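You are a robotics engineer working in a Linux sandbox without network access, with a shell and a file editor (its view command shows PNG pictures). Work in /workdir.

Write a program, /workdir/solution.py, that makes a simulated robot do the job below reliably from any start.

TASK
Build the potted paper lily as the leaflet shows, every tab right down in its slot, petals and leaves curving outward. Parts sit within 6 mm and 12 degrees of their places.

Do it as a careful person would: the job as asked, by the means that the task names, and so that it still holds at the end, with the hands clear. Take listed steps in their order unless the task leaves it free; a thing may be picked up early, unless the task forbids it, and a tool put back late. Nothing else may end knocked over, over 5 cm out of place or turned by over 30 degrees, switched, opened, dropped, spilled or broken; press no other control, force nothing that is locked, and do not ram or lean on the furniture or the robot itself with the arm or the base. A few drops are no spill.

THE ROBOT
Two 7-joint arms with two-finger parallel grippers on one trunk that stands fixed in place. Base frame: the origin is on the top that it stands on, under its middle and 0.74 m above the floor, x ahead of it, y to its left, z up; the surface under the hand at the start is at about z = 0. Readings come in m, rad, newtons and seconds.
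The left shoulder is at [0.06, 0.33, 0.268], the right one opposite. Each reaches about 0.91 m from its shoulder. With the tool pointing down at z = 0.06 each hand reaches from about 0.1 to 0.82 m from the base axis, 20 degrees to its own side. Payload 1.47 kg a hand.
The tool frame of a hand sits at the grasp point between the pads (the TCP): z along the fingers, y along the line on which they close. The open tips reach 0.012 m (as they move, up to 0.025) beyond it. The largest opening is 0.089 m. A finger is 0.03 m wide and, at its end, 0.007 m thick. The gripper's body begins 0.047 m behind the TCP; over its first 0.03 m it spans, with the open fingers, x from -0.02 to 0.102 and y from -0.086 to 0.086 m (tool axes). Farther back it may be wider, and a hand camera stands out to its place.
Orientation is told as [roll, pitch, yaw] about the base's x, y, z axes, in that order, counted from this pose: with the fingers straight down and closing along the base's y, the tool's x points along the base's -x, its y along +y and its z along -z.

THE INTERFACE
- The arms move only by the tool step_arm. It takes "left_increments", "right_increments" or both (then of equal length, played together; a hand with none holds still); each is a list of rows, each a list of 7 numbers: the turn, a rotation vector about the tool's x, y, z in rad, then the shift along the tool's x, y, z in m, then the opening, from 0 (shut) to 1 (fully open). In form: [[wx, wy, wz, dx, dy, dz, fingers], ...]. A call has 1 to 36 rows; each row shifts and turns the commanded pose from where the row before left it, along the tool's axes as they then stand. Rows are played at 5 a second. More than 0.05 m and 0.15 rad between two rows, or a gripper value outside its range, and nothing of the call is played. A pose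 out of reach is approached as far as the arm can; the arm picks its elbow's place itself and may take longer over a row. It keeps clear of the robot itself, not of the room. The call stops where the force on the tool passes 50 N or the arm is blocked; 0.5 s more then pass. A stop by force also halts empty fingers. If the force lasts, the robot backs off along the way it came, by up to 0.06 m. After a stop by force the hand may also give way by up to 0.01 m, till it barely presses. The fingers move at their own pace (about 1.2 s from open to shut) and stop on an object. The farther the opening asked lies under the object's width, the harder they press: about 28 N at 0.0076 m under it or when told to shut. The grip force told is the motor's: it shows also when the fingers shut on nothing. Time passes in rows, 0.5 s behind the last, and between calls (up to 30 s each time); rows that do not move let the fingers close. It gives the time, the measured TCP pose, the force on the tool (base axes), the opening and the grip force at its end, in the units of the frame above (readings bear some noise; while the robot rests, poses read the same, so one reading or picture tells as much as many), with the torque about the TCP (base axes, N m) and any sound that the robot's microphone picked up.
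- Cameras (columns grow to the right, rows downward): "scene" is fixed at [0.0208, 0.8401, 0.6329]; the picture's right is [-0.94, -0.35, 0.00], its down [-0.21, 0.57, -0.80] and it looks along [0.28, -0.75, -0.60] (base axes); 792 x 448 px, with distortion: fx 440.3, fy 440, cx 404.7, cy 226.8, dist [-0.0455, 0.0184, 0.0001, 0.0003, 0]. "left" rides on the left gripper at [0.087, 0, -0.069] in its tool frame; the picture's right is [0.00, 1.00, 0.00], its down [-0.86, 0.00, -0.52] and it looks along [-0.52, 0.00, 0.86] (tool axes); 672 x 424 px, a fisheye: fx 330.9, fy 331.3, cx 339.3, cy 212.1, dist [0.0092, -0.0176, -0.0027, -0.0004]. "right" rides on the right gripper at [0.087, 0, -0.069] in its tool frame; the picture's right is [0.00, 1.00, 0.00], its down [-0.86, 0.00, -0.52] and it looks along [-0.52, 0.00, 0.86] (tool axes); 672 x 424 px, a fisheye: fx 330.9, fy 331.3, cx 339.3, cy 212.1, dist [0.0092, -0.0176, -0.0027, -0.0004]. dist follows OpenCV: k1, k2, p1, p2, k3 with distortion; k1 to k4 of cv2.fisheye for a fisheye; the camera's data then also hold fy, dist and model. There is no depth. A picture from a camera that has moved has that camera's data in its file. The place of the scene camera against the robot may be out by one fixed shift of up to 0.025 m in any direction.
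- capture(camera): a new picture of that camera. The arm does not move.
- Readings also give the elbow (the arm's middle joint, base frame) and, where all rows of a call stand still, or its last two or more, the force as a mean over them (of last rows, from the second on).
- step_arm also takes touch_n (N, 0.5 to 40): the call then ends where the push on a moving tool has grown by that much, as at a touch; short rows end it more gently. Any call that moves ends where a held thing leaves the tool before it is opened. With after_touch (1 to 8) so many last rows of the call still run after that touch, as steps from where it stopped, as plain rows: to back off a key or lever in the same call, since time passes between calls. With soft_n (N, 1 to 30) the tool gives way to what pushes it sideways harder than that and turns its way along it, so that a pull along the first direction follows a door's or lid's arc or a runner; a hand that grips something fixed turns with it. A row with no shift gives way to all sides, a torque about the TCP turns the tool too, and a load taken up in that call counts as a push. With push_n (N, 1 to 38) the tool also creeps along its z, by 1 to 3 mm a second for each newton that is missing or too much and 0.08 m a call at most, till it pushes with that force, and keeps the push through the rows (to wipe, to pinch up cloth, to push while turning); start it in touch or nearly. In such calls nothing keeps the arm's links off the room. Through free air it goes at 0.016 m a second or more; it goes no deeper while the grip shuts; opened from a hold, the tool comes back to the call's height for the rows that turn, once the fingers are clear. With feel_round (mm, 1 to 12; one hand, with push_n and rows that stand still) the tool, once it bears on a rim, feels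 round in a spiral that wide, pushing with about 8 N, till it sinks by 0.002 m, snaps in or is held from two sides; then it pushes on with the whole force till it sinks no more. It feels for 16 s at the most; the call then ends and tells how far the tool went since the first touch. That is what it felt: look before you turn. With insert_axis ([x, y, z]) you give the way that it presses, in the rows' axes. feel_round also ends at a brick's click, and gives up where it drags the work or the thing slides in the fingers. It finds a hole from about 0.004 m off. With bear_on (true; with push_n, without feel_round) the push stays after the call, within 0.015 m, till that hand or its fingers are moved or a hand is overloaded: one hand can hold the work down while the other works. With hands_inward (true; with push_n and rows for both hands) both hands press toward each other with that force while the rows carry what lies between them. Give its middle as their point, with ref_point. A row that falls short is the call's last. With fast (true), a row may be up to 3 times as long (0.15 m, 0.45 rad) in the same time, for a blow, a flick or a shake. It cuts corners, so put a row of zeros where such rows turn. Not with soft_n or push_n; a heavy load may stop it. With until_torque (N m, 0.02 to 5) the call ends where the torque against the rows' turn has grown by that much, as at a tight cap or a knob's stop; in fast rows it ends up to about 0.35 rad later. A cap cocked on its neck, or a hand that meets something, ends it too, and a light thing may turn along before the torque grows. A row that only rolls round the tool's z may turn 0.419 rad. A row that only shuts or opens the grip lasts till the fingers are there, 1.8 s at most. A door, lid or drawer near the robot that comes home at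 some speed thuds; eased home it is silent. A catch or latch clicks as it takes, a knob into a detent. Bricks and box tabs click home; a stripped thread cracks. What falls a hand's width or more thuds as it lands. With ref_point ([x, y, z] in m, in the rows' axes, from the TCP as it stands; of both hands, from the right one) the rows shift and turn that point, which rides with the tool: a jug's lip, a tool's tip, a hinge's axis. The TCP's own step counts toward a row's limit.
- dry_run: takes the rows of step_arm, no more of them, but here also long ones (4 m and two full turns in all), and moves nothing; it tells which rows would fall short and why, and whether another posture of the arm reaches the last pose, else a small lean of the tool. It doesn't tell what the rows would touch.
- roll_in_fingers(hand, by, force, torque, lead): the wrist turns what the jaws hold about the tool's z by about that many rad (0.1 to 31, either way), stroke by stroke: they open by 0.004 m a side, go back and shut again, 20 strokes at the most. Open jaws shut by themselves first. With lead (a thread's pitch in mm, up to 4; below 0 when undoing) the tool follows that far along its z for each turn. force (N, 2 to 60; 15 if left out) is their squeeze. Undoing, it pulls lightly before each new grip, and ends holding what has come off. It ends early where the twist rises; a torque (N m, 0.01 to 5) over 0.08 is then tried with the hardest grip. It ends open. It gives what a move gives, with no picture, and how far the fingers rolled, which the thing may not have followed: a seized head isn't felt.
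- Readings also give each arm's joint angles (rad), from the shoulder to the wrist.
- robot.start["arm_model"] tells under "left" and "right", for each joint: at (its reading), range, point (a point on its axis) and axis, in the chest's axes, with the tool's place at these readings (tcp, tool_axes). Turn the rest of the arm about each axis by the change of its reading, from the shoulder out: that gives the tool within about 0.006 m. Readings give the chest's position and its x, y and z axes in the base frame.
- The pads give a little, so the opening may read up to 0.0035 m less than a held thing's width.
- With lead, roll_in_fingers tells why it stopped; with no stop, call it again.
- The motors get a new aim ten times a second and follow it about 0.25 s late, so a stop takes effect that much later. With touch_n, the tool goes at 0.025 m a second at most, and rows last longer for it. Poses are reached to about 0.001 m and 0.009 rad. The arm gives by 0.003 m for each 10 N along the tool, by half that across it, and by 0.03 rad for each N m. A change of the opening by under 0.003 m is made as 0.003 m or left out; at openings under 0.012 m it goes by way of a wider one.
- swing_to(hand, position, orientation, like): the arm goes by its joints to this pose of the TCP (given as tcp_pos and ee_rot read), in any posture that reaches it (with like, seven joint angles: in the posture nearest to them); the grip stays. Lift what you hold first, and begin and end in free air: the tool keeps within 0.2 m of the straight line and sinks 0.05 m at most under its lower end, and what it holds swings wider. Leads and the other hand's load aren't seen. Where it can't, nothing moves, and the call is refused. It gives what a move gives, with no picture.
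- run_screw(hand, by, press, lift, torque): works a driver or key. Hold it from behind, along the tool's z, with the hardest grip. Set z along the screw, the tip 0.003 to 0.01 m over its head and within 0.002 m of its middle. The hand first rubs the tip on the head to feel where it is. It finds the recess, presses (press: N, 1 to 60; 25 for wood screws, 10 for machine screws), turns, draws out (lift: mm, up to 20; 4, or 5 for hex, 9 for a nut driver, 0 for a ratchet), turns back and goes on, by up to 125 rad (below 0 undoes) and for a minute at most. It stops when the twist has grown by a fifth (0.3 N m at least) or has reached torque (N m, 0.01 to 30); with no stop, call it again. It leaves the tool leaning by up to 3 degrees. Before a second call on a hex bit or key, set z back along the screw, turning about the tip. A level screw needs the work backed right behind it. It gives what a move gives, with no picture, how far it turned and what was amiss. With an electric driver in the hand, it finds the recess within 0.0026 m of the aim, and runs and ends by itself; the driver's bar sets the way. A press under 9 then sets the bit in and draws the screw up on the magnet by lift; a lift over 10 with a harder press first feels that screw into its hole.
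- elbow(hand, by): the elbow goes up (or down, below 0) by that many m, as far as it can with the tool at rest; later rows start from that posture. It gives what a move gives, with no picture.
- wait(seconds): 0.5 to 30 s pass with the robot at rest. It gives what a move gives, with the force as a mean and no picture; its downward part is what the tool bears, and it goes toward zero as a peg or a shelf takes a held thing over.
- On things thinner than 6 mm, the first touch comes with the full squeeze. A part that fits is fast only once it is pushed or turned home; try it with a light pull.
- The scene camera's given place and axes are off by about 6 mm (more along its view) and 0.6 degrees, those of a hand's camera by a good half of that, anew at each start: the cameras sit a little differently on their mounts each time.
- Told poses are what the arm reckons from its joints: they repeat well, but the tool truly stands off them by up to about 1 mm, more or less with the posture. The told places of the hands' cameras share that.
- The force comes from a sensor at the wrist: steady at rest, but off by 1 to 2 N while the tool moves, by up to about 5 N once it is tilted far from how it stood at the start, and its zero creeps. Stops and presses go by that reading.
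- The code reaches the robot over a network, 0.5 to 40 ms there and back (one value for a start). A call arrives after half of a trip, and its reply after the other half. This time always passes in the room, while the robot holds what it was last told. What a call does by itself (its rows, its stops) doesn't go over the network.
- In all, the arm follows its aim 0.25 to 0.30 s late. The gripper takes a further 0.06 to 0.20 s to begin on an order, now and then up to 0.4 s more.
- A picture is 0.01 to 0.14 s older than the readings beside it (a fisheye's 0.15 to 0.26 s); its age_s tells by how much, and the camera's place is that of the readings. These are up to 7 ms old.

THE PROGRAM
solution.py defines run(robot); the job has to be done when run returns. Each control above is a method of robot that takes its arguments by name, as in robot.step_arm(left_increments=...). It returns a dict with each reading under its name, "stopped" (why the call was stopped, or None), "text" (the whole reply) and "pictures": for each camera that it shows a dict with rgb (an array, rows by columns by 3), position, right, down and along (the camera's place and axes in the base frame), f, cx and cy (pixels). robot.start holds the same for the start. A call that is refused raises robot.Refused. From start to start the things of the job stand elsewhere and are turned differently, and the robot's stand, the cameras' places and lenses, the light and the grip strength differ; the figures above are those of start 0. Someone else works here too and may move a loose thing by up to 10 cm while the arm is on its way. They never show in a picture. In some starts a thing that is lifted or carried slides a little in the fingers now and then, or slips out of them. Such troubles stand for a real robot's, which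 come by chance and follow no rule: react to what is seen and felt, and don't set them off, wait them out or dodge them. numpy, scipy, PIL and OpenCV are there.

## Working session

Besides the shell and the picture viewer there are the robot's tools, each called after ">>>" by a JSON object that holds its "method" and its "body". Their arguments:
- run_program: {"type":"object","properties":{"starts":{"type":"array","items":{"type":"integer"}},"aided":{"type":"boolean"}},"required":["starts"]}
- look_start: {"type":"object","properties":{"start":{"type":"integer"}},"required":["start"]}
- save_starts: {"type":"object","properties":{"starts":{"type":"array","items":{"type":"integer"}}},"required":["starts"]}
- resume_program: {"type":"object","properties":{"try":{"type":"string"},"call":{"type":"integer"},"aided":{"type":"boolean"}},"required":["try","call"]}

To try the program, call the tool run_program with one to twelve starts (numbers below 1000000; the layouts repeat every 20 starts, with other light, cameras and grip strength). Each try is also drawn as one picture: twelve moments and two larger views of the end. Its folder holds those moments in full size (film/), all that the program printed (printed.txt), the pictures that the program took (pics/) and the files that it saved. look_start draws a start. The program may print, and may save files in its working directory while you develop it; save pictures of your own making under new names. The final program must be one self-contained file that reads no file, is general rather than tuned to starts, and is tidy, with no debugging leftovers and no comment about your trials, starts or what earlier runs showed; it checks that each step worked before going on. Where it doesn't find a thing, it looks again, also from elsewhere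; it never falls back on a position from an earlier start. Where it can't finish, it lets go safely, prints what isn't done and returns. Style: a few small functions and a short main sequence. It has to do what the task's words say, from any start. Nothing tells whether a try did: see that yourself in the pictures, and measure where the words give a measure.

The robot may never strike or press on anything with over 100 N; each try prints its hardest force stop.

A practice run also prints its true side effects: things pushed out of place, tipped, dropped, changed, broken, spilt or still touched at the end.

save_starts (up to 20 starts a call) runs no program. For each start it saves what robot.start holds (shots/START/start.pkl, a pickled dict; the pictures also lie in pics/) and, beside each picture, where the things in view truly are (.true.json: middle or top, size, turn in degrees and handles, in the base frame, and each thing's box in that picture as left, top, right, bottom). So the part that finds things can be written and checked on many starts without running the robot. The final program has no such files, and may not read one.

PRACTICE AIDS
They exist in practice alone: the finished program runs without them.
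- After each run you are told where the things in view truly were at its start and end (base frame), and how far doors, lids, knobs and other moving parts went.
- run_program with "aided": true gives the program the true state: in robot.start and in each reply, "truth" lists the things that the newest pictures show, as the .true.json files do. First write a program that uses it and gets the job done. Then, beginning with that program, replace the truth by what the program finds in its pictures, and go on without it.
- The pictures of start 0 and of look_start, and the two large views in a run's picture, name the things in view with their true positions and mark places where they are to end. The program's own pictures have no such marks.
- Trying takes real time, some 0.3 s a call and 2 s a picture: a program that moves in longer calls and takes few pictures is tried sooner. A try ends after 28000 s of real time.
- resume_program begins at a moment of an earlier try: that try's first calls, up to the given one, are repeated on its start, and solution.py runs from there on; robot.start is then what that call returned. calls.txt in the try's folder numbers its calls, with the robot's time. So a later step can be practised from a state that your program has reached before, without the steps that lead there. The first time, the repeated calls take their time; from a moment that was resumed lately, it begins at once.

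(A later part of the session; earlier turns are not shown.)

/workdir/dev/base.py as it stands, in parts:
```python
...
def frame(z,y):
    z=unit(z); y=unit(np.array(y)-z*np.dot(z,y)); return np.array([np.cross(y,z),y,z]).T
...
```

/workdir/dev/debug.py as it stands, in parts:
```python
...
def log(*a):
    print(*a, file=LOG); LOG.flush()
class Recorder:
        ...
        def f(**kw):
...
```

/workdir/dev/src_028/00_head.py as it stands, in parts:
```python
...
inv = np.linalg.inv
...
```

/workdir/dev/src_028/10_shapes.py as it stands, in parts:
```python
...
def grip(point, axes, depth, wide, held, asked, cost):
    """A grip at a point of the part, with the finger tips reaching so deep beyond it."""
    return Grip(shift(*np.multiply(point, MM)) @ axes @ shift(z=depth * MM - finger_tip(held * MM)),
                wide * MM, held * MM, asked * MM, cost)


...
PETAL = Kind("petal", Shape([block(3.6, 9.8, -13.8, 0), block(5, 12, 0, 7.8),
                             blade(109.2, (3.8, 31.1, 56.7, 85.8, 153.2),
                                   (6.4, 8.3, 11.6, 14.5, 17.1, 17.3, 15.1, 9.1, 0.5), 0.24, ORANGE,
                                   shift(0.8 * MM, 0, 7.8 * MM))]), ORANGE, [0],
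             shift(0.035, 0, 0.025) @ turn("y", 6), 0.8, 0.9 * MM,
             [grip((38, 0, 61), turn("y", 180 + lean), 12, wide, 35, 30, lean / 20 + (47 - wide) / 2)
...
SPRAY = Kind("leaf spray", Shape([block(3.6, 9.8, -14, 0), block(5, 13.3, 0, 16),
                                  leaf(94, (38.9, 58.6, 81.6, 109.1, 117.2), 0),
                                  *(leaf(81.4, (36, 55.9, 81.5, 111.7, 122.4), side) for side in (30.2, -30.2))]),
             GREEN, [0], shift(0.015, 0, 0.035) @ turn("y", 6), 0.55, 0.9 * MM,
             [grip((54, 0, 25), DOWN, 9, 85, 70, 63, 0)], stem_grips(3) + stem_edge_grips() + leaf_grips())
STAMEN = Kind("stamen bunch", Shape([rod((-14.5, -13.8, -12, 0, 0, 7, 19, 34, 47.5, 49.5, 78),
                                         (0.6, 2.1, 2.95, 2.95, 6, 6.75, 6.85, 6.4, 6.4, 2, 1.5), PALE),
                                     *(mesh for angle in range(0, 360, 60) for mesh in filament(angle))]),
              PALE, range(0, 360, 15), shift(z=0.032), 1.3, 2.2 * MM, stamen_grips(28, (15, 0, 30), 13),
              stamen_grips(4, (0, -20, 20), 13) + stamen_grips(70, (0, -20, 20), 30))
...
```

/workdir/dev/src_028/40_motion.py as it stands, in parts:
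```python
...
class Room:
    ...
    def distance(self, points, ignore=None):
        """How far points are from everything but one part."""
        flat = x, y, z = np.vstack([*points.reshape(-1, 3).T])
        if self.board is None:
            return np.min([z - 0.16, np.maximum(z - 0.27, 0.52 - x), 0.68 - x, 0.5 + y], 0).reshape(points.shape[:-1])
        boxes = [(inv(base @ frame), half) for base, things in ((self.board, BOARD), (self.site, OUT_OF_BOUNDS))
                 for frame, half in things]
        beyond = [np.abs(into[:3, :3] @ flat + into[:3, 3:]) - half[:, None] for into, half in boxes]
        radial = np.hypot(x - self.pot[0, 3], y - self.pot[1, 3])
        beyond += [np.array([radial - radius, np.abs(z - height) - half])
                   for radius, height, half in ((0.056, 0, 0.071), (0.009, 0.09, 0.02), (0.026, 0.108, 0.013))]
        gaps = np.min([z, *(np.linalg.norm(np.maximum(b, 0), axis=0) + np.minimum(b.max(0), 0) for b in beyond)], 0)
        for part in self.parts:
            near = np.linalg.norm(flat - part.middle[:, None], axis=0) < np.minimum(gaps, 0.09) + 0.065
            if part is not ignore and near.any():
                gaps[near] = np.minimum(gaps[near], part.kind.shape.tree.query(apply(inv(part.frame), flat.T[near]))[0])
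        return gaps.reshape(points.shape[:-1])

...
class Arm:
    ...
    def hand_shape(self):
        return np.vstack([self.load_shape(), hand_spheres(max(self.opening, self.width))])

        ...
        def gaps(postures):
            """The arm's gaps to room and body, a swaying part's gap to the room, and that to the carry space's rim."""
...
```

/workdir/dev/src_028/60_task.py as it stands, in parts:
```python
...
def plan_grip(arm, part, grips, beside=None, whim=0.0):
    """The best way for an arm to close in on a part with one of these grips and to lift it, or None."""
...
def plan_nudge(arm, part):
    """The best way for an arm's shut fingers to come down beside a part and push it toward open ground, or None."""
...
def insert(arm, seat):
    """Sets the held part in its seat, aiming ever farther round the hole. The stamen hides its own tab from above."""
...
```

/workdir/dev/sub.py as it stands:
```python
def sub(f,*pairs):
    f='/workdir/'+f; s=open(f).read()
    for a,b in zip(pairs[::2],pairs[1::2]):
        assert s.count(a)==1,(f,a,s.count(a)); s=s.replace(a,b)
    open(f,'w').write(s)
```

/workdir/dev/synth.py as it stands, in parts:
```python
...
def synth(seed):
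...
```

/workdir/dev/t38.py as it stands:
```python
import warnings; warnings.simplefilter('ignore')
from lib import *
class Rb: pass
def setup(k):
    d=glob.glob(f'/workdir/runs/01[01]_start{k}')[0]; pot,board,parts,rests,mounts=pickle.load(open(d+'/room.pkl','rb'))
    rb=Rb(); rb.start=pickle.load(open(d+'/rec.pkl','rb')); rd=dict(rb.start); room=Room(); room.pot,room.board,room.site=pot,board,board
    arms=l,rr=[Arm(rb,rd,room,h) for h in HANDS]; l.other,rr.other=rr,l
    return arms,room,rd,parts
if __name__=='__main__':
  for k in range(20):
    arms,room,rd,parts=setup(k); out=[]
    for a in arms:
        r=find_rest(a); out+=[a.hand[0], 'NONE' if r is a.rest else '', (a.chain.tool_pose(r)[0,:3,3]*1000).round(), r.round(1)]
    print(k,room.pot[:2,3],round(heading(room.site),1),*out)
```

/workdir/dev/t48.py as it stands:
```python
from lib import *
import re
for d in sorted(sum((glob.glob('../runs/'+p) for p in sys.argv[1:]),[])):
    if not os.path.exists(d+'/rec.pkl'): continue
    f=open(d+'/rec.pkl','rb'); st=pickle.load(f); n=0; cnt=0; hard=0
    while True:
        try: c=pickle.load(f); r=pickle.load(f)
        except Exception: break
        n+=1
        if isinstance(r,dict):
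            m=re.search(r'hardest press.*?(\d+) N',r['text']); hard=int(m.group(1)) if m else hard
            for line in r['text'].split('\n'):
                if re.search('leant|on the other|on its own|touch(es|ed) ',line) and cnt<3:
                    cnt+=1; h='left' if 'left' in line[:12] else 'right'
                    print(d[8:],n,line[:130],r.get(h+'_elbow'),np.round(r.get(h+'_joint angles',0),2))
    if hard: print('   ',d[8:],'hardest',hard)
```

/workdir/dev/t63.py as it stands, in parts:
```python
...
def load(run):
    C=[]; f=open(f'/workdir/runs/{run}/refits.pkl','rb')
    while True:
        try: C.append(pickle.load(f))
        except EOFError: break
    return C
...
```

```bash
cd /workdir; ls runs/028_start1403; cat runs/028_start1403/printed.txt | tail -30; tail -20 runs/028_start1403/log.txt | cut -c1-220; tail -5 runs/028_start1403/calls.txt | cut -c1-300; python3 dev/t48.py 'runs/028*'
```

```text
calls.txt
film
film.png
log.txt
pics
printed.txt
rec.pkl
refits.pkl
solution.py
tiles.png
Trying again: practice: dropped the leaf spray at [0.321 0.027 0.184]
76 133.4 swing l [428.1 341.6 341.6] q [ 0.02 -0.35 -0.02  2.06 -0.05  1.46  1.55] F [-0.2, 0.3, 0.3] w 0.0883 0.0 dq 0.007  
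77 135.9 swing l [240.8 619.8 379.8] q [-0.63 -0.46 -0.28  2.03 -0.12  1.56  0.69] F [-0.1, 0.1, 0.1] w 0.0883 0.0 dq 0.007  
78 139.1 swing l [255.7 575.6 315.7] q [-0.44 -0.41 -0.08  2.22 -0.49  1.62  2.16] F [-0.3, 0.2, 0.2] w 0.0883 0.0 dq 0.019  
80 capture left
81 141.9 swing l [255.7 295.2 316. ] q [-0.58 -0.69  0.66  2.26  0.08  1.92  2.5 ] F [-0.4, 0.8, 0.5] w 0.0883 0.0 dq 0.004  
83 capture left
84 144.8 swing l [298.5 440.2 363.5] q [-0.6  -0.57  0.18  2.14 -0.02  1.74  1.6 ] F [0.0, 0.1, 0.1] w 0.0883 0.0 dq 0.010  
85 147.3 swing l [240.3 619.6 379.9] q [-0.63 -0.47 -0.28  2.03 -0.12  1.56  0.69] F [-0.1, 0.2, 0.3] w 0.0883 0.0 dq 0.007  
86 150.5 swing r [ 296.3 -295.8  370.5] q [-0.43 -0.71  0.42  2.15  0.11  1.81  0.4 ] F [-0.1, -0.4, 0.0] w 0.0888 0.0 dq 0.023  
87 153.6 swing r [ 266.4 -226.   315.7] q [-0.8  -0.77  0.92  2.13  0.27  2.    2.49] F [0.2, -0.3, 0.1] w 0.0888 0.2 dq 0.003  
89 capture right
90 156.5 swing r [ 282.1 -139.3  324.9] q [ 0.07 -0.61  0.7   2.2  -0.04  1.59  2.  ] F [0.2, 0.0, 0.2] w 0.0888 0.1 dq 0.006  
91 158.2 swing r [192.9  35.2 315.8] q [ 0.92 -0.45  0.5   2.27 -0.36  1.18  1.51] F [0.0, -0.1, 0.5] w 0.0888 0.1 dq 0.034  
93 capture right
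   board [0.001 0.011]
surveyed 8 st[457 187  20] pe[210 246  19] pe[292 -56  66] pe[  98 -184   14] pe[290 405  66] pe[134  -1  14] pe[201 564  13] le[325  82  22]
   seat leaf spray [ 93.6   6.4 -41.1] [  -5.9 -134.6   -1.1] False
chosen leaf spray [0.325 0.082 0.022] set right pick left passing
   up [ 0.71  -0.017 -0.704]
94 capture scene
90 156.5 s swing_to
91 158.2 s swing_to
92 159.2 s wait
93 159.2 s capture
94 167.8 s capture
```

```bash
cd /workdir && for s in 1425 1448 1470 1492 1514 1537 1559; do echo == $s; grep -h "NUDGE" runs/028_start$s/log.txt | cut -c1-200; done
```

```text
== 1425
!! NUDGE leaf spray [ 0.348 -0.032  0.03 ] {'leaf spray': [22.0, 19.0, 1.0]} cpu 8
!! NUDGE leaf spray [ 0.372 -0.03   0.029] {'leaf spray': [12.0, 14.0, 1.0]} cpu 8
!! NUDGE leaf spray [ 0.391 -0.023  0.032] {'leaf spray': [22.0, 29.0, 2.0]} cpu 8
!! NUDGE leaf spray [0.422 0.002 0.029] {'leaf spray': [46.0, 43.0, 0.0]} cpu 7
!! NUDGE stamen bunch [0.383 0.159 0.022] {'stamen bunch': [2.0, -2.0, 0.0]} cpu 14
!! NUDGE petal [0.409 0.158 0.022] {} cpu 8
!! NUDGE petal [ 0.166 -0.155  0.013] {} cpu 9
!! NUDGE petal [ 0.437 -0.035  0.036] {} cpu 16
!! NUDGE petal [ 0.437 -0.035  0.036] {} cpu 22
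!! NUDGE petal [0.42  0.02  0.021] {} cpu 15
== 1448
!! NUDGE leaf spray [ 0.153 -0.12   0.026] {'leaf spray': [25.0, -55.0, 0.0]} cpu 13
!! NUDGE stamen bunch [0.379 0.134 0.019] {'stamen bunch': [-2.0, 6.0, 0.0]} cpu 12
!! NUDGE petal [0.475 0.015 0.022] {} cpu 10
!! NUDGE petal [ 0.328 -0.134  0.041] {} cpu 15
!! NUDGE petal [0.379 0.044 0.021] {'leaf spray': [1.0, 0.0, 0.0]} cpu 15
!! NUDGE petal [0.382 0.046 0.021] {} cpu 21
!! NUDGE petal [ 0.39  -0.001  0.021] {} cpu 15
!! NUDGE petal [ 0.391 -0.008  0.022] {} cpu 20
== 1470
!! NUDGE leaf spray [ 0.425 -0.153  0.029] {'leaf spray': [9.0, 0.0, -1.0]} cpu 13
!! NUDGE stamen bunch [ 0.493 -0.095  0.02 ] {'stamen bunch': [-2.0, 57.0, 0.0]} cpu 7
!! NUDGE petal [ 0.187 -0.041  0.015] {} cpu 13
!! NUDGE petal [ 0.311 -0.118  0.022] {'lily petal': [18.0, -5.0, 0.0]} cpu 20
== 1492
!! NUDGE leaf spray [ 0.341 -0.212  0.03 ] {'leaf spray': [36.0, 32.0, 0.0]} cpu 12
!! NUDGE leaf spray [ 0.377 -0.177  0.03 ] {'leaf spray': [7.0, 2.0, 0.0]} cpu 14
!! NUDGE stamen bunch [0.378 0.309 0.019] {'stamen bunch': [-4.0, 10.0, 0.0]} cpu 10
!! NUDGE petal [0.173 0.244 0.017] {} cpu 9
!! NUDGE petal [0.394 0.15  0.022] {'lily petal': [0.0, 1.0, 0.0]} cpu 16
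== 1514
!! NUDGE leaf spray [0.164 0.085 0.027] {'leaf spray': [1.0, 4.0, 0.0]} cpu 13
!! NUDGE leaf spray [0.319 0.23  0.034] {'leaf spray': [77.0, 72.0, 19.0]} cpu 14
!! NUDGE stamen bunch [0.411 0.002 0.019] {'stamen bunch': [6.0, 61.0, 0.0], 'lily petal': [0.0, 70.0, 0.0]} cpu 7
!! NUDGE petal [0.462 0.392 0.017] {} cpu 10
!! NUDGE petal [ 0.407 -0.055  0.02 ] {} cpu 13
== 1537
!! NUDGE leaf spray [ 0.416 -0.162  0.017] {'leaf spray': [-12.0, -13.0, 6.0]} cpu 10
!! NUDGE stamen bunch [ 0.438 -0.007  0.02 ] {'stamen bunch': [-15.0, 29.0, 1.0]} cpu 8
!! NUDGE petal [0.382 0.04  0.02 ] {} cpu 9
!! NUDGE petal [ 0.477 -0.5    0.012] {'lily petal': [-14.0, 50.0, 0.0]} cpu 10
!! NUDGE petal [ 0.403 -0.258  0.021] {} cpu 10
== 1559
!! NUDGE leaf spray [0.144 0.111 0.027] {'leaf spray': [-14.0, 24.0, 0.0]} cpu 11
!! NUDGE stamen bunch [ 0.414 -0.214  0.022] {'stamen bunch': [23.0, 0.0, -6.0]} cpu 10
!! NUDGE petal [ 0.138 -0.095  0.013] {} cpu 7
!! NUDGE petal [ 0.342 -0.429  0.022] {'lily petal': [-10.0, -11.0, 0.0]} cpu 17
```

```bash
cd /workdir && cat dev/t86.py; sed -n 1,200p dev/fake.py | head -90; free -m; cat /sys/fs/cgroup/memory.max 2>/dev/null
```

```text
from synth import *
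import inspect as I_, textwrap
s=open('/workdir/src/40_motion.py').read(); s=textwrap.dedent(s[s.index('    def distance('):s.index('    def clearance(self, spheres')]).replace('flat.T[near]))[0])','flat.T[near]))[0] + SL)'); SL=0; exec(s); Room.distance=distance
def can(arms,p): return any(plan_grip(a,p,g) for g in (p.kind.final,p.kind.others) for a in sorted(arms,key=lambda a:-a.side*p.middle[1]))
for seed in map(int,sys.argv[1:]):
    arms,room=synth(seed); known=list(room.parts)
    for p in known:
        if p.frame[2,2]>.95: continue
        room.parts=[q for q in known if q.kind is not SPRAY]+[Part(SPRAY,room.pot@SEATS[0].frame,SEATS[0])]
        if p.kind is PETAL: room.parts=[p]+[Part(s.kind,room.pot@s.frame,s) for s in SEATS[:5]]
        SL=0
        if can(arms,p): continue
        f0=p.frame; N=[]
        for _ in range(2):
            pl=min(filter(None,[plan_nudge(a,p) for a in arms]),key=lambda x:x.cost,default=None)
            if pl is None: N.append(None); continue
            d=pl.line[4,:3,3]-pl.line[3,:3,3]; p.frame=shift(*d)@f0; N.append((round(pl.cost),round(room.clearance(carried(pl.line[1:3],hand_spheres(0)),None if setattr(p,'frame',f0) else None).min()*1000),setattr(p,'frame',shift(*d)@f0) or round(pl.line[3,2,3]*1000+25*pl.line[3,2,2]),d[:2].round(2).tolist(),round(room.distance(apply(p.frame,p.kind.shape.cloud),p).min()*1000),can(arms,p))); p.frame=f0
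        print(seed,p.kind.name[:2],'nudge',N,flush=True)
"""Kinematic stand-in for the robot with perfect sight: checks that every layout can be planned."""
import warnings; warnings.simplefilter('ignore')
import sys,glob,pickle,time,traceback; sys.path.insert(0,'/workdir/dev')
for f in sorted(glob.glob('/workdir/src/*.py')): exec(compile(open(f).read(),f,'exec'))
np.set_printoptions(precision=2,suppress=True,linewidth=170)
VERB='-v' in sys.argv
def log(*a):
    if VERB and 'lower' not in a[0]: print(*a)
K={k.name:k for k in (PETAL,SPRAY,STAMEN)}
class Fake:
    class Refused(Exception): pass
    def __init__(s,start): s.start=start; s.swings=0; s.low=1; s.travel=0; s.carry=[]
    def reply(s,a,q,T,w):
        return {a.hand+'_joint angles':q,a.hand+'_tcp_pos':T[:3,3],a.hand+'_ee_rot':Rotation.from_matrix((T@inv(DOWN))[:3,:3]).as_euler('xyz'),a.hand+'_width':w,a.hand+'_mean force':np.zeros(3),'stopped':None}
    def swing_to(s,hand,position,orientation,like):
        a=s.arms[hand]; s.swings+=1; s.travel+=np.linalg.norm((like-a.posture)*REACH)
        if a.load: s.carry.append(a.chain.tool_pose(np.linspace(a.posture,like,int(np.linalg.norm((like-a.posture)*REACH)/.02)+2))[:,:3,3]-pot[:3,3])
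        if VERB: print('  swing',hand,np.array(position),np.array(like))
        return s.reply(a,np.array(like),pose(position,Rotation.from_euler('xyz',orientation).as_matrix())@DOWN,a.width)
    def step_arm(s,**kw):
        hand='left' if 'left_increments' in kw else 'right'; a=s.arms[hand]; q=a.posture; T=a.tool
        for row in kw[hand+'_increments']:
            assert np.linalg.norm(row[:3])<.15 and np.linalg.norm(row[3:6])<.05 and 0<=row[6]<=1,row
            T=T@twist(np.r_[row[3:6],row[:3]])
        assert len(kw[hand+'_increments'])<=36
        q,ok=a.chain.solve(T[None],q[None],0,10); q=q[0]
        if not ok[0] or (np.minimum(q-a.chain.low,a.chain.high-q)<.05).any(): print('   slide trouble',q)
        w=row[6]*.089
        if w<1e-4 or abs(w-.017)<1e-4: w=a.width if a.load else s.held
        elif abs(w-.03)<1e-4: w=.034
        elif abs(w-.063)<1e-4: w=.07
        return s.reply(a,q,T,w)
def refit(room,part,views,*a,**k):
    F.kind=part.kind
    if a: return
    part.frame=part.frame@twist(rng.normal(0,1,6)*np.repeat([.5*MM,.015],3))
def close_in(*a,_f=close_in):
    g=_f(*a); F.held=g.held; return g
def lay_down(arm,_f=lay_down):
    p=arm.load; _f(arm)
    if p.kind is not SPRAY:
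        up=unit([-.17,.96*np.sign(p.frame[2,1]),.22]) if p.kind is PETAL else unit(np.r_[p.frame[2,:2],.1]); m=p.middle; was=p.frame[2,:3]
        R=Rotation.align_vectors([[0,0,1]],[p.frame[:3,:3]@up])[0].as_matrix()@p.frame[:3,:3]; loc=apply(inv(board),m); on=abs(loc[0]-.045)<.15 and abs(loc[1])<.37
        p.frame=pose([m[0],m[1],(.0135 if p.kind is PETAL else .011)+.008*on],R)@shift(*-p.kind.shape.middle); print('   laid',m,was)
def spot_hole(v,f,*a): return f[:3,3]
def lower(arm,seated): arm.slide(seated); return True
def survey(arms,room,views=()):
    if not room.parts: room.parts=[Part(K[n],f) for n,f in parts]
    room.floor=0
def get_bearings(arms,room):
    F.arms={a.hand:a for a in arms}; room.pot,room.board=pot,board; room.site=board; room.floor=0
    for a in arms: r=a.rest=find_rest(a); F_.update(a=a); a.readings.update(F.reply(a,r,a.chain.tool_pose(r)[0],.089)); a.aim=a.tool
F_={}
_route=Arm.route
def route(s,goal,detour):
    try: return _route(s,goal,detour)
    except Setback:
        hand,beside=s.hand_shape(),s.other.body(s.other.posture); Q=np.linspace(s.posture,goal,12)
        print('   no route',s.hand,s.posture,goal,(s.clearance(Q,hand,beside,s.load)[[0,-1]]*1000).ravel(), s.tool[:3,3],s.chain.tool_pose(goal)[0,:3,3]); raise
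Arm.route=route
def free_hands(arms,_f=free_hands):
    F.fails=getattr(F,'fails',0)+1
    if F.fails>4 and '-k' not in sys.argv: raise KeyboardInterrupt
    _f(arms)

Arm.snap=lambda s:None
def follow_pot(*a): pass
_pg=plan_grip
def plan_grip(arm,part,grips,beside=None,whim=0.):
    r=_pg(arm,part,grips,beside,whim)
    if VERB and sys._getframe(1).f_code.co_name in ('close_in','<genexpr>'):
        G=[arm.room.clearance(carried(part.frame@g.frame@np.array([shift(z=z) for z in (-.055,-.04,-.025,-.0125,0)]),hand_spheres(g.wide)),part).min() for g in grips]
        print('    WHY grip',arm.hand,len(grips),'best gap',np.round(max(G+[-1])*1000,1),r and (round(r.cost,1),round(G[r.index]*1000,1),r.posture))
    return r
_ps=plan_seat
def plan_seat(arm,seat,hold,width):
    r=_ps(arm,seat,hold,width)
    if VERB and (sys._getframe(1).f_code.co_name=='take_aim' or (seat is SEATS[2] and arm.hand=='left')): print('    WHY seat',arm.hand,seat.name,r and (round(r.cost,1),r.posture,arm.clearance(r.posture[None],hand_spheres(width),arm.other.body(arm.other.rest))*1000))
    return r
_ch=choose
def choose(a,r,s):
    x=_ch(a,r,s); log('chosen',s.name,x[0].middle,x[1].hand,x[2].hand); return x
for k in [int(x) for x in sys.argv[1:] if x[0]!='-'] or range(20):
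    d=glob.glob(f'/workdir/runs/01[01]_start{k}')[0]; pot,board,parts,rests,mounts=pickle.load(open(d+'/room.pkl','rb'))
    if k==3: parts.append(('stamen bunch',shift(.457,.19,.02)@turn('z',101)@turn('y',84)@shift(*-STAMEN.shape.middle)))
    F=Fake(pickle.load(open(d+'/rec.pkl','rb'))); t=time.time(); print('== start',k); 
    try: run(F)
    except KeyboardInterrupt: print('   ABORT')
    P=np.vstack(F.carry); print('   carry',len(P),P.min(0),P.max(0),'out %.2f'%(np.abs(P)>(.25,.5,.42)).any(1).mean())
    print('   swings',F.swings,'travel %.1f'%F.travel,'time %.0f'%(time.time()-t),flush=True)
               total        used        free      shared  buff/cache   available
Mem:            3984         334        3181          13         710        3650
Swap:              0           0           0
```

View /workdir/runs/028_start1448/film.png

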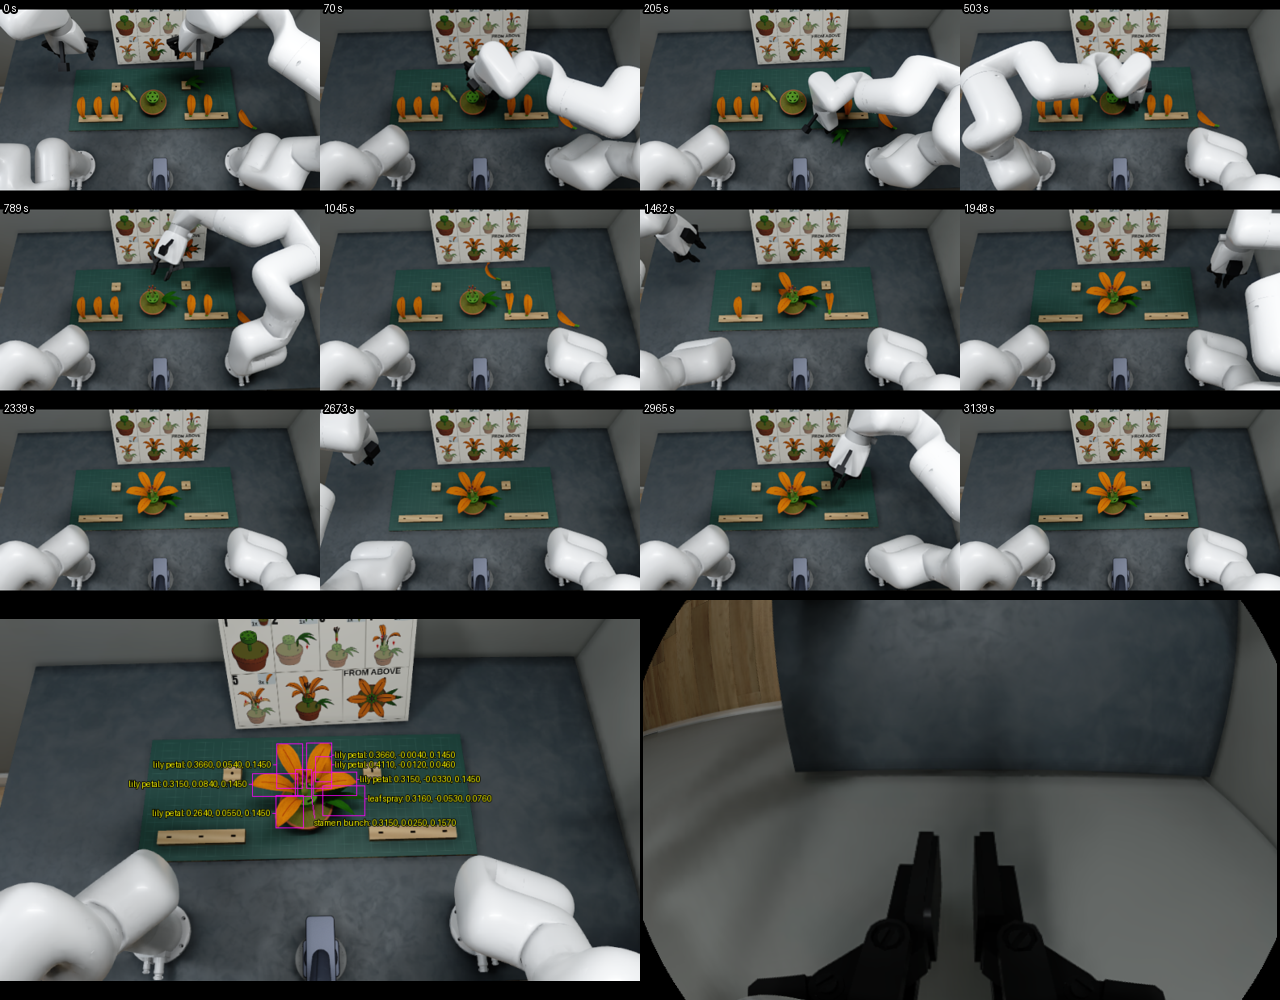

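```bash
cd /workdir/dev && cat synth.py | head -60; cat > t87.py <<'E'
from synth import *
import tracemalloc
arms,room=synth(3); p=[p for p in room.parts if p.frame[2,2]<.95][0]
def peak(name,f):
    tracemalloc.start(); t=time.process_time(); r=f(); print(name, 'MB', tracemalloc.get_traced_memory()[1]>>20, 's', round(time.process_time()-t,1)); tracemalloc.stop(); return r
peak('nudge',lambda:plan_nudge(arms[0],p))
for k in (PETAL,SPRAY,STAMEN):
    q=[p for p in room.parts if p.kind is k][0]
    for g in (k.final,k.passing,k.others): peak(k.name+str(len(g)),lambda:plan_grip(arms[0],q,g))
    a=arms[0]; a.load=q; a.grip=k.final[0]; a.hold=inv(a.grip.frame); print(len(a.hand_shape())); a.load=None
E
OMP_NUM_THREADS=1 python3 t87.py
```

```text
from t38 import *
K={k.name:k for k in (PETAL,SPRAY,STAMEN)}
ALL=[]
for k in range(20):
    d=glob.glob(f'/workdir/runs/01[01]_start{k}')[0]; pot,board,parts,rests,mounts=pickle.load(open(d+'/room.pkl','rb'))
    ALL.append((pickle.load(open(d+'/rec.pkl','rb')),pot,board,parts))
def synth(seed):
    R=np.random.default_rng(seed); start=ALL[R.integers(20)][0]
    while True:
        _,pot0,board0,parts0=ALL[R.integers(20)]
        if len(parts0)==8: break
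    xy=np.array([R.choice([.265,.315]),R.choice(np.arange(-.225,.18,.05))]); M=shift(*(xy-pot0[:2,3])); pot,board=M@pot0,M@board0
    room=Room(); room.pot,room.board,room.site,room.floor=pot,board,board,0
    room.parts=[Part(K[n],M@f) for n,f in parts0]; body=np.vstack([POLE]+[Chain(start,h).column for h in HANDS]); ok=True
    for p in room.parts:
        if p.frame[2,2]>.95: continue
        f0=p.frame
        for n in range(3000):
            m=apply(f0,p.kind.shape.middle); p.frame=shift(*(m+np.r_[R.normal(0,.03+n*2e-5,2),0]))@turn('z',R.uniform(0,360))@shift(*-m)@f0
            c=apply(p.frame,p.kind.shape.cloud); loc=apply(inv(board),c); on=((np.abs(loc[:,0]-.045)<.15)&(np.abs(loc[:,1])<.37))
            p.frame=shift(z=-(c[:,2]-.008*on).min()+.0003)@p.frame; c=apply(p.frame,p.kind.shape.cloud)
            if room.distance(c,p).min()>0 and sphere_gap(np.c_[c,0*c[:,0]],body)>.01 and loc[:,0].min()>-.33 and np.linalg.norm(c[:,:2]-pot[:2,3],axis=1).min()>(.08 if p.kind is PETAL else .06) and np.hypot(c[:,0]-.06,np.abs(c[:,1])-.33).min()>.075 and np.hypot(c[:,0].mean()-.06,abs(c[:,1].mean())-.33)>.12 and np.hypot(c[:,0],c[:,1]).min()>.105 and (p.kind is PETAL or loc[:,0].min()>0): break
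    parts=[(p.kind.name,p.frame) for p in room.parts]
    rb=Rb(); rb.start=start; rd=dict(start); arms=l,r=[Arm(rb,rd,room,h) for h in HANDS]; l.other,r.other=r,l
    for a in arms: a.rest=find_rest(a); a.readings[a.hand+'_joint angles']=a.rest
    return arms,room
def why(arms,room,p):
    G=p.kind.final+p.kind.others; tools=p.frame@np.array([g.frame for g in G]); out=[]
    lines=np.stack([tools@shift(z=z) for z in (-.055,-.04,-.025,-.0125,0)]+[shift(z=.025)@tools],1)
    S=np.array([carried(l,hand_spheres(g.wide)) for l,g in zip(lines,G)]); gaps=room.clearance(S,p).min(1)
    body=sphere_gap(S[:,-1],np.vstack([POLE]+[a.chain.column for a in arms]))
    return 'free of room %d, and of body %d, best gap %.1f'%((gaps>MM).sum(),((gaps>MM)&(body>.01)).sum(),gaps.max()*1000)
def draw(arms,room,bad=(),size=420):
    im=np.full((size*3//5,size,3),255,np.uint8); f=lambda p:tuple(np.round([size/2-p[1]*size/1.2,size*.5-p[0]*size/1.2]).astype(int))
    for fr,h in BOARD: cv2.polylines(im,[np.array([f(apply(room.board@fr,h*(a,b,0))) for a,b in ((1,1),(1,-1),(-1,-1),(-1,1))])],True,(0,120,0))
    cv2.circle(im,f(room.pot[:2,3]),int(.056*size/1.2),(0,60,160))
    for s in np.vstack([POLE[:1]]+[a.chain.column[:1] for a in arms]): cv2.circle(im,f(s),int(s[3]*size/1.2),(90,90,90))
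    for p in room.parts:
        for c in apply(p.frame,p.kind.shape.cloud[::3]): im[f(c)[1]%len(im),f(c)[0]%size]=(0,0,255) if p in bad else (0,140,255)
        cv2.circle(im,f(p.frame[:3,3]),2,(0,0,0),-1)
    return im
nudge MB 1005 s 5.0
petal4 MB 1 s 0.5
petal406 MB 131 s 0.3
petal720 MB 232 s 0.9
203
leaf spray1 MB 0 s 0.2
leaf spray364 MB 117 s 0.2
leaf spray792 MB 256 s 0.9
252
stamen bunch576 MB 186 s 0.7
stamen bunch0 MB 0 s 0.0
stamen bunch1152 MB 372 s 1.1
171
```

```bash
cd /workdir && cat src/50_survey.py
```

```text
# ---------------------------------------------------------------- finding things

def look(arm, targets, azimuths, elevations, distance, rolls=(0, 60, -60, 120, -120, 180), beside=None):
    """A picture from the handiest of these viewpoints."""
    poses = [sight(*way, distance, roll) for *way, roll in itertools.product(targets, azimuths, elevations, rolls)]
    arm.go(arm.plan(poses, beside=beside, margin=0.015))
    return arm.snap()


def take_turn(arm):
    arm.other.park()
    return arm


def first_sight(arms):
    """The pot's pose but for sixths of a turn, and the view that showed it."""
    for x, y in ((0.28, 0.2), (0.33, 0.12), (0.25, 0.32), (0.3, 0.03)):
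        for arm in arms:
            with contextlib.suppress(Setback):
                view = look(arm, [(x, arm.side * y, 0)], [180], [90], 0.46, (0, 180), arm.other.body(arm.other.posture))
                head = spot_head(view, shift(0.3, arm.side * y), (0.22, 0.45))
                if head is not None:
                    return head, view
    raise Setback("the pot is not to be seen")


def fit_board(views, guess):
    """The board's pose, by its wooden racks and the rim of its mat."""
    square = np.stack(np.meshgrid(np.linspace(-1, 1, 5), np.linspace(-1, 1, 21), 1), -1).reshape(-1, 3)
    wood = np.vstack([apply(frame, square * half * (0.9, 0.95, 1)) for frame, half in BOARD[1:]])
    rim, (frame, half) = square[np.abs(square[:, :2]).max(1) == 1], BOARD[0]
    tests = [(wood, WOOD, 1),
             *((apply(frame, rim * (half + (out, out, 0))), MAT, -np.sign(out)) for out in (-0.006, 0.006))]
    for size in (0.05, 0.02, 0.006, 0.002):
        frames = guess @ twist(np.vstack([np.zeros(6), rng.normal(0, size, (400, 6)) * (1, 1, 0, 0, 0, 2)]))
        scores = np.zeros(len(frames))
        for view, (points, colour, sign) in itertools.product(views, tests):
            pixels = view.project(carried(frames, points))
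            scores += sign * (sample(cv2.GaussianBlur(view.maps[colour], (0, 0), 1 + 150 * size), pixels)
                              * view.within(pixels)).mean(1)
        guess = frames[scores.argmax()]
    return guess


def calibrate(arm, views, pot):
    """Finds how the camera sits on its mount from views of the holes in the head; gives the pot's pose."""
    sightings = []
    for view in views:
        head = spot_head(view, pot, (0.04, 0.04))
        if head is not None:
            holes = [(seat, spot_hole(view, head @ seat.frame, seat.kind is STAMEN, 2.5 * MM)) for seat in SEATS[1:]]
            sightings += [(view, seat.frame[:3, 3], view.project(hole)) for seat, hole in holes if hole is not None]
    if len({id(view) for view, _, _ in sightings}) < 3:
        raise Setback("the head of the pot is not seen well enough")

    def misses(x):
        for view in views:
            view.frame = view.told @ twist(x[:6])
        placed = pot @ twist([x[6], x[7], x[8], 0, 0, x[9]])
        return np.concatenate([view.project(apply(placed, point)) - pixel for view, point, pixel in sightings]
                              + [x / (0.004, 0.004, 0.004, 0.006, 0.006, 0.006, 1, 1, 0.0005, 10)])

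    x = least_squares(misses, np.zeros(10), x_scale=MM).x
    misses(x)
    arm.mount = twist(x[:6])
    return pot @ twist([x[6], x[7], 0, 0, 0, x[9]])


def face_soil_slot(pot, views):
    """The pot's pose, turned by that sixth which points its x at the slot in the soil."""
    turns = [pot @ turn("z", angle) for angle in range(0, 360, 60)]
    votes = [sum(spot_hole(view, frame @ SEATS[0].frame, False, 2.5 * MM) is not None for view in views)
             for frame in turns]
    if max(votes) == 0:
        raise Setback("the slot in the soil is not to be seen")
    return turns[np.argmax(votes)]


def overview(arm, room, x=0.0):
    """Pictures from high over this arm's half of the table."""
    views = []
    for offsets in ((0.42, 0.36, 0.3), (0.14, 0.18, 0.22)):
        for offset in offsets:
            with contextlib.suppress(Setback):
                target = (0.24 + x, room.board[1, 3] + arm.side * offset, 0)
                views.append(look(arm, [target], [180], [90], 0.42, (0, 180, 30, -30, 150, -150)))
                break
    return views


def find_rest(arm):
    """A posture in which the arm is as far out of the other's way as the room allows."""
    places = np.array(list(itertools.product((0.24, 0.33), np.arange(0.62, 0.25, -0.06), range(90, 271, 45))))
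    poses = [shift(x, arm.side * y, 0.38) @ turn("z", angle) @ DOWN for x, y, angle in places]
    for margin in (0.03, 0.02, 0.01):
        plan = arm.plan(poses, costs=places[:, :2] @ (5, -20), beside=arm.other.chain.column, margin=margin)
        if plan:
            return plan.posture
    raise Setback(f"the {arm.hand} arm has no room to stand aside")


def get_bearings(arms, room):
    """Finds the pot and the board, calibrates both cameras on the pot, and gives the views taken."""
    room.pot, view = first_sight(arms)
    room.site = room.board = fit_board([view], shift(*room.pot[:3, 3]))
    for arm in arms:
        arm.rest = find_rest(arm)
    views, pots = [], []
    for arm in arms:
        own = overview(take_turn(arm), room)
        for azimuth, distance in ((0, 0.15), (90, 0.2), (180, 0.15), (270, 0.2)):
            with contextlib.suppress(Setback):
                own.append(look(arm, [room.head], np.add(azimuth, (-25, 0, 25)), (55, 65), distance, (0, 20, -20)))
        pots.append(calibrate(arm, own, room.pot))
        views += own
    room.pot = face_soil_slot(pots[0] @ twist(untwist(inv(pots[0]) @ pots[1]) / 2), views)
    room.site = room.board = fit_board(views, room.board)
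    return views


def follow_board(room, views):
    """If the board has been moved, takes the pot to have gone along."""
    board = fit_board(views, room.board)
    if np.greater(gap(board, room.board), (0.01, 2)).any():
        room.move_pot(board @ inv(room.board) @ room.pot)
        room.board = board


def spot_flower(room, views):
    """The pot's pose as the outline of the parts in it shows it, or None."""
    seated = [(inv(room.pot) @ part.frame, part.kind.shape) for part in room.parts if part.seat]
    flower = Shape([HEAD] + [(apply(frame, shape.vertices), shape.faces, shape.colours) for frame, shape in seated])
    pot = room.pot
    for size, spread in ((0.04, 15), (0.015, 9), (0.005, 5), (0.002, 3)):
        frames = pot @ twist(np.vstack([np.zeros(6), rng.normal(0, size, (3000, 6)) * (1, 1, 0, 0, 0, 6)]))
        layers = [evidence(view, spread) for view in views]
        pot = frames[cover(flower, frames @ shift(*flower.middle), views, layers).argmax()]
    pot, shares = refine(flower, pot, views)
    return shift(*apply(pot, (0, 0, HEAD_HEIGHT))[:2]) @ turn("z", heading(pot)) if merit(shares) > 0.5 else None


def follow_pot(room, views):
    """Sets the pot's pose anew if the pictures show that it has been moved."""
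    views = nearest_views(views, room.head)
    if any(part.seat and part.kind is STAMEN for part in room.parts):
        pots, least = [spot_flower(room, views)], (3 * MM, 3)
    else:
        pots, least = [spot_head(view, room.pot, (0.14, 0.14)) for view in views], (4 * MM, 6)
    pots = [pot for pot in pots if pot is not None]
    if pots and all(np.greater(gap(pot, room.pot), least).any() for pot in pots):
        room.move_pot(pots[0])


def hide_known(room, views, ignore=None):
    for view in views:
        view.hide_shape(POT, room.pot)
        for part in room.parts:
            if part is not ignore:
                view.hide_shape(part.kind.shape, part.frame)


def merit(shares):
    """How well a shape fits the best two views; others may show it hidden by things not yet known."""
    return np.sort(shares)[-2:].mean() if len(shares) else 0


def best_fit(trials, least):
    """The pose from the first of these fits that is good, else from the best one; None if that is poor, too."""
    fits = []
    for trial in trials:
        frame, shares = trial()
        fits.append((merit(shares), frame))
        if merit(shares) > 0.88:
            break
    score, frame = max(fits, key=lambda fit: fit[0])
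    return frame if score > least else None


def refit(room, part, views, buried=-1.0, least=0.52):
    """Sets a part's pose by pictures that should show it about where it is thought to be."""
    hide_known(room, views, part)
    search = functools.partial(recognise, part.kind.shape, views, part.middle, part.frame, buried)
    frame = best_fit([functools.partial(refine, part.kind.shape, part.frame, views, buried), search, search], least)
    part.lost = frame is None
    if part.lost:
        raise Setback(f"the {part.kind.name} is not where it should be")
    part.frame = frame


def nearest_views(views, place):
    return sorted((view for view in views if view.shows(place)), key=lambda view: np.linalg.norm(view.eye - place))[:4]


def identify(room, kind, views, place):
    """The part that two or more views show near a place, resting on something; or None."""
    views = nearest_views(views, place)
    frame = best_fit([functools.partial(recognise, kind.shape, views, place)] * 3, 0.64) if len(views) > 1 else None
    if frame is None:
        return None
    gaps = room.distance(apply(frame, kind.shape.cloud))
    return Part(kind, frame) if gaps.min() < 0.012 and gaps[kind.shape.cloud[:, 2] > 0].min() > -0.01 else None


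def still_there(part, views):
    """Tells if a part is where it was last seen, as far as these views show."""
    views = nearest_views(views, part.middle)
    frame, shares = refine(part.kind.shape, part.frame, views)
    fits = merit(shares) > 0.7 and np.less(gap(frame, part.frame), (6 * MM, 8)).all()
    return not part.lost and (fits or len(views) < 2)


def find_parts(room, views):
    """Adds the parts that these views show and that are not yet known; gives places that deserve a closer look."""
    hide_known(room, views)
    x, y, _ = grid = np.mgrid[-0.37:0.4:0.008, -0.7:0.68:0.008, 0.006:0.2:0.008].reshape(3, -1)
    grid = apply(room.site, grid.T[(x < 0.22) | (np.abs(y + 0.02) > 0.28)])
    grid = grid[(grid[:, 2] < 0.1) | (np.linalg.norm(grid[:, :2] - room.pot[:2, 3], axis=1) < 0.11)]
    unclear = []
    for kind in (STAMEN, SPRAY, PETAL):
        failed = [np.full(3, np.inf)]
        while len(failed) < 8 and sum(part.kind is kind for part in room.parts) < sum(s.kind is kind for s in SEATS):
            place = next((p for p in clusters(views, kind.colour, grid) if cdist([p], failed).min() > 0.02), None)
            if place is None:
                unclear += failed[1:]
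                break
            part = identify(room, kind, views, place)
            if part is None:
                failed.append(place)
                continue
            room.parts.append(part)
            for view in views:
                view.hide_shape(kind.shape, part.frame)
        else:
            unclear += failed[1:] * (len(failed) == 8)
    return unclear


def survey(arms, room, views=()):
    """Looks anew for the parts that are not in the pot, from ever more places while some are missing."""
    room.floor = 0.1
    views = list(views) or [view for arm in arms for view in overview(take_turn(arm), room, rng.uniform(-0.05, 0.05))]
    follow_board(room, views)
    follow_pot(room, views)
    room.parts = [part for part in room.parts if part.seat or still_there(part, views)]
    unclear = find_parts(room, views)
    for x in (-0.1, 0.1):
        if len(room.parts) == len(SEATS):
            break
        for arm in arms:
            views += overview(take_turn(arm), room, x)
            for place in [place for place in unclear if place[1] * arm.side > 0][:3]:
                with contextlib.suppress(Setback):
                    views.append(look(arm, [place], range(0, 360, 60), (60, 75), 0.27))
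        unclear = find_parts(room, views)
    room.floor = 0
```

```bash
cd /workdir && python3 - <<'E'
import sys; sys.path.insert(0,'dev')
from sub import sub
sub('src/40_motion.py','''        """How far points are from everything but one part."""
        flat = x, y, z = np.vstack([*points.reshape(-1, 3).T])
        if self.board is None:
            return np.min([z - 0.16, np.maximum(z - 0.27, 0.52 - x), 0.68 - x, 0.5 + y], 0).reshape(points.shape[:-1])
''','''        """How far points are from everything but one part; they are taken in batches, to spare memory."""
        batches = np.array_split(points.reshape(-1, 3), points.size // 60000 + 1)
        return np.concatenate([self.batch_distance(batch, ignore) for batch in batches]).reshape(points.shape[:-1])

    def batch_distance(self, points, ignore):
        flat = x, y, z = np.vstack([*points.T])
        if self.board is None:
            return np.min([z - 0.16, np.maximum(z - 0.27, 0.52 - x), 0.68 - x, 0.5 + y], 0)
''','''flat.T[near]))[0])
        return gaps.reshape(points.shape[:-1])''','''points[near]))[0])
        return gaps''')
E
cd dev && OMP_NUM_THREADS=1 python3 t87.py
cat > t88.py <<'E'
import pickle,glob,sys,numpy as np
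np.set_printoptions(precision=0,suppress=True,linewidth=200)
for d in sorted(glob.glob('/workdir/'+sys.argv[1])):
    f=open(d+'/rec.pkl','rb'); pickle.load(f); C=[]
    while True:
        try:
            c=pickle.load(f); r=pickle.load(f)
            if isinstance(r,dict): r.pop('pictures',None)
            C.append((c,r))
        except EOFError: break
    I=[i for i,(c,r) in enumerate(C) if c[0]=='capture' and c[1]['camera']=='scene']
    N=[l for l in open(d+'/log.txt') if 'NUDGE' in l]
    print(d)
    for (a,b),l in zip(zip(I[::2],I[1::2]),N):
        kind=l.split()[2]; m=np.array(l[l.index('[')+1:l.index(']')].split(),float)
        def near(i):
            T=[t for t in C[i][1]['truth'] if kind in t['name']]; t=min(T,key=lambda t:np.linalg.norm(t['centre']-m)) if T else None
            return t and (np.array(t['centre'])*1000,t['yaw'],t['tilt'])
        S=[(c,r) for c,r in C[a:b] if c[0]=='step_arm' and 'touch_n' in c[1]][-2:]
        out=[]
        for c,r in S:
            h='left' if 'left_increments' in c[1] else 'right'; out+= [np.array(r[h+'_tcp_pos'])*1000,'STOP' if r['stopped'] else 'ok']
        print('  ',b,kind,m*1000,near(a),'->',near(b),*out)
E
python3 t88.py 'runs/028_start1[45][2-9]*' | sed 's/array//g'
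```

```text
nudge MB 147 s 2.6
petal4 MB 1 s 0.5
petal406 MB 24 s 0.2
petal720 MB 37 s 0.7
203
leaf spray1 MB 0 s 0.2
leaf spray364 MB 23 s 0.2
leaf spray792 MB 40 s 0.8
252
stamen bunch576 MB 31 s 0.6
stamen bunch0 MB 0 s 0.0
stamen bunch1152 MB 57 s 0.9
171
/workdir/runs/028_start1425
   128 leaf [348. -32.  30.] (([366., -36.,  34.]), 33.0, 84) -> (([388., -17.,  35.]), 78.0, 84) [305. -58.  42.] ok [378. -76.  41.] ok
   292 leaf [372. -30.  29.] (([387., -19.,  33.]), 82.0, 79) -> (([399.,  -5.,  34.]), 110.0, 81) [346. -61.  41.] ok [420. -63.  40.] ok
   353 leaf [391. -23.  32.] (([399.,  -5.,  34.]), 111.0, 81) -> (([421.,  24.,  36.]), 143.0, 87) [361. -52.  44.] ok [432. -25.  44.] ok
   493 leaf [422.   2.  29.] (([419.,  21.,  36.]), 150.0, 87) -> (([465.,  64.,  36.]), 122.0, 87) [398. -30.  41.] ok [451.  25.  43.] ok
   673 stamen [383. 159.  22.] (([376., 159.,  19.]), -4.0, 84) -> (([378., 157.,  19.]), -4.0, 84) [375. 194.  44.] ok [384. 182.  45.] STOP
   829 petal [409. 158.  22.] (([407., 158.,  41.]), -2.0, 145) -> (([408., 155.,  41.]), 9.0, 145) [356. 191.  46.] ok [415. 147.  46.] ok
   1149 petal [ 166. -155.   13.] (([ 174., -136.,   12.]), 12.0, 80) -> (([216., -84.,  15.]), -35.0, 83) [ 168. -195.   34.] ok [ 189. -123.   34.] ok
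   1316 petal [437. -35.  36.] (([435., -36.,  15.]), 17.0, 41) -> (([437., -37.,  15.]), 18.0, 41) [371. -46.  45.] ok [380. -50.  46.] STOP
   1405 petal [437. -35.  36.] (([437., -37.,  15.]), 18.0, 41) -> (([420.,  20.,  41.]), 26.0, 145) [397. -74.  56.] ok [442. -15.  56.] ok
   1436 petal [420.  20.  21.] (([420.,  20.,  41.]), 26.0, 145) -> (([431.,  23.,  41.]), -39.0, 146) [435.  70.  41.] ok [481.   9.  41.] ok
/workdir/runs/028_start1448
   96 leaf [ 153. -120.   26.] (([ 146., -118.,    9.]), 145.0, 29) -> (([ 171., -173.,    9.]), 129.0, 29) [142. -61.  36.] ok [ 183. -124.   36.] ok
   307 stamen [379. 134.  19.] (([374., 129.,  19.]), 39.0, 84) -> (([372., 135.,  19.]), 50.0, 84) [322. 112.  40.] ok [336. 114.  39.] STOP
   511 petal [475.  15.  22.] (([467.,  -2.,  17.]), -59.0, 77) -> (([488., -71.,  17.]), -12.0, 77) [487.  51.  40.] ok [482. -23.  41.] ok
   826 petal [ 328. -134.   41.] (([ 324., -133.,   22.]), -3.0, 49) -> (([ 316., -191.,   41.]), -40.0, 145) [ 386. -102.   49.] ok [ 353. -170.   48.] ok
   1120 petal [379.  44.  21.] (([379.,  43.,  41.]), 82.0, 145) -> (([382.,  45.,  41.]), 75.0, 145) [349.  95.  46.] ok [373.  95.  45.] STOP
   1351 petal [382.  46.  21.] (([382.,  45.,  41.]), 75.0, 145) -> (([389.,   0.,  41.]), 32.0, 146) [378. 113.  45.] ok [423.  53.  44.] ok
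   1500 petal [390.  -1.  21.] (([389.,   0.,  41.]), 32.0, 145) -> (([390.,  -6.,  41.]), 26.0, 145) [395.  43.  40.] ok [410.  36.  40.] STOP
   1629 petal [391.  -8.  22.] (([390.,  -6.,  41.]), 26.0, 145) -> (([411., -12.,  46.]), -16.0, 168) [401.  46.  41.] ok [456.  -3.  42.] ok
/workdir/runs/028_start1470
   99 leaf [ 425. -153.   29.] (([ 424., -159.,   49.]), 94.0, 113) -> (([ 433., -159.,   48.]), 51.0, 119) [ 458. -178.   39.] ok [ 435. -189.   40.] STOP
   202 stamen [493. -95.  20.] (([494., -88.,  19.]), -109.0, 84) -> (([492., -31.,  19.]), -110.0, 84) [ 500. -158.   41.] ok [486. -84.  40.] ok
   408 petal [187. -41.  15.] (([187., -38.,  32.]), -102.0, 145) -> (([184., -62.,  32.]), -106.0, 145) [177. -45.  37.] ok [ 182. -118.   36.] ok
   546 petal [ 311. -118.   22.] (([ 329., -124.,   17.]), -80.0, 77) -> (([ 347., -129.,   17.]), -81.0, 77) [ 284. -150.   56.] ok [ 311. -130.   56.] STOP
/workdir/runs/028_start1492
   102 leaf [ 341. -212.   30.] (([ 332., -211.,   13.]), -149.0, 35) -> (([ 368., -179.,   13.]), -120.0, 35) [ 315. -261.   32.] ok [ 378. -220.   31.] ok
   213 leaf [ 377. -177.   30.] (([ 368., -179.,   13.]), -120.0, 35) -> (([ 375., -177.,   13.]), -115.0, 35) [ 344. -224.   40.] ok [ 358. -216.   40.] STOP
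   534 stamen [378. 309.  19.] (([371., 312.,  19.]), -36.0, 84) -> (([367., 322.,  19.]), -35.0, 84) [416. 257.  40.] ok [402. 276.  41.] STOP
   726 petal [173. 244.  17.] (([192., 239.,  14.]), -71.0, 85) -> (([142., 205.,   8.]), -177.0, 77) [194. 200.  34.] ok [120. 208.  33.] ok
   842 petal [394. 150.  22.] (([398., 131.,  17.]), -18.0, 77) -> (([438.,  86.,  17.]), 0.0, 77) [393. 187.  39.] ok [420. 133.  38.] STOP
/workdir/runs/028_start1537
   96 leaf [ 416. -162.   17.] (([ 422., -153.,   37.]), 49.0, 167) -> (([ 410., -166.,   43.]), 54.0, 137) [ 396. -157.   45.] ok [ 402. -190.   45.] STOP
   196 stamen [438.  -7.  20.] (([433., -11.,  18.]), 82.0, 85) -> (([418.,  18.,  19.]), 82.0, 84) [458. -28.  39.] ok [441.  37.  40.] STOP
   484 petal [382.  40.  20.] (([380.,  39.,  41.]), -18.0, 145) -> (([384.,  41.,  41.]), -23.0, 145) [398.  48.  44.] ok [460.   4.  42.] ok
   563 petal [ 477. -500.   12.] (([ 466., -485.,    8.]), 70.0, 77) -> (([ 452., -435.,    8.]), 57.0, 77) [ 506. -522.   33.] ok [ 445. -480.   34.] ok
   900 petal [ 403. -258.   21.] (([ 412., -258.,   41.]), 172.0, 119) -> (([ 407., -250.,   41.]), -129.0, 144) [ 454. -297.   38.] ok [ 458. -220.   40.] ok
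/workdir/runs/028_start1559
   99 leaf [144. 111.  27.] (([151., 112.,   8.]), 13.0, 26) -> (([137., 136.,   8.]), 30.0, 26) [168.  47.  43.] ok [188. 120.  43.] ok
   177 stamen [ 414. -214.   22.] (([ 409., -220.,   25.]), -115.0, 93) -> (([ 432., -220.,   19.]), 40.0, 84) [ 387. -210.   41.] ok [ 441. -181.   40.] STOP
   367 petal [138. -95.  13.] (([156., -87.,   8.]), -31.0, 77) -> (([ 105., -110.,   32.]), -74.0, 145) [158. -80.  32.] ok [ 116. -112.   30.] STOP
   456 petal [ 342. -429.   22.] (([ 336., -429.,   40.]), 26.0, 134) -> (([ 326., -440.,   40.]), 94.0, 134) [ 315. -423.   42.] ok [ 308. -497.   42.] ok
```

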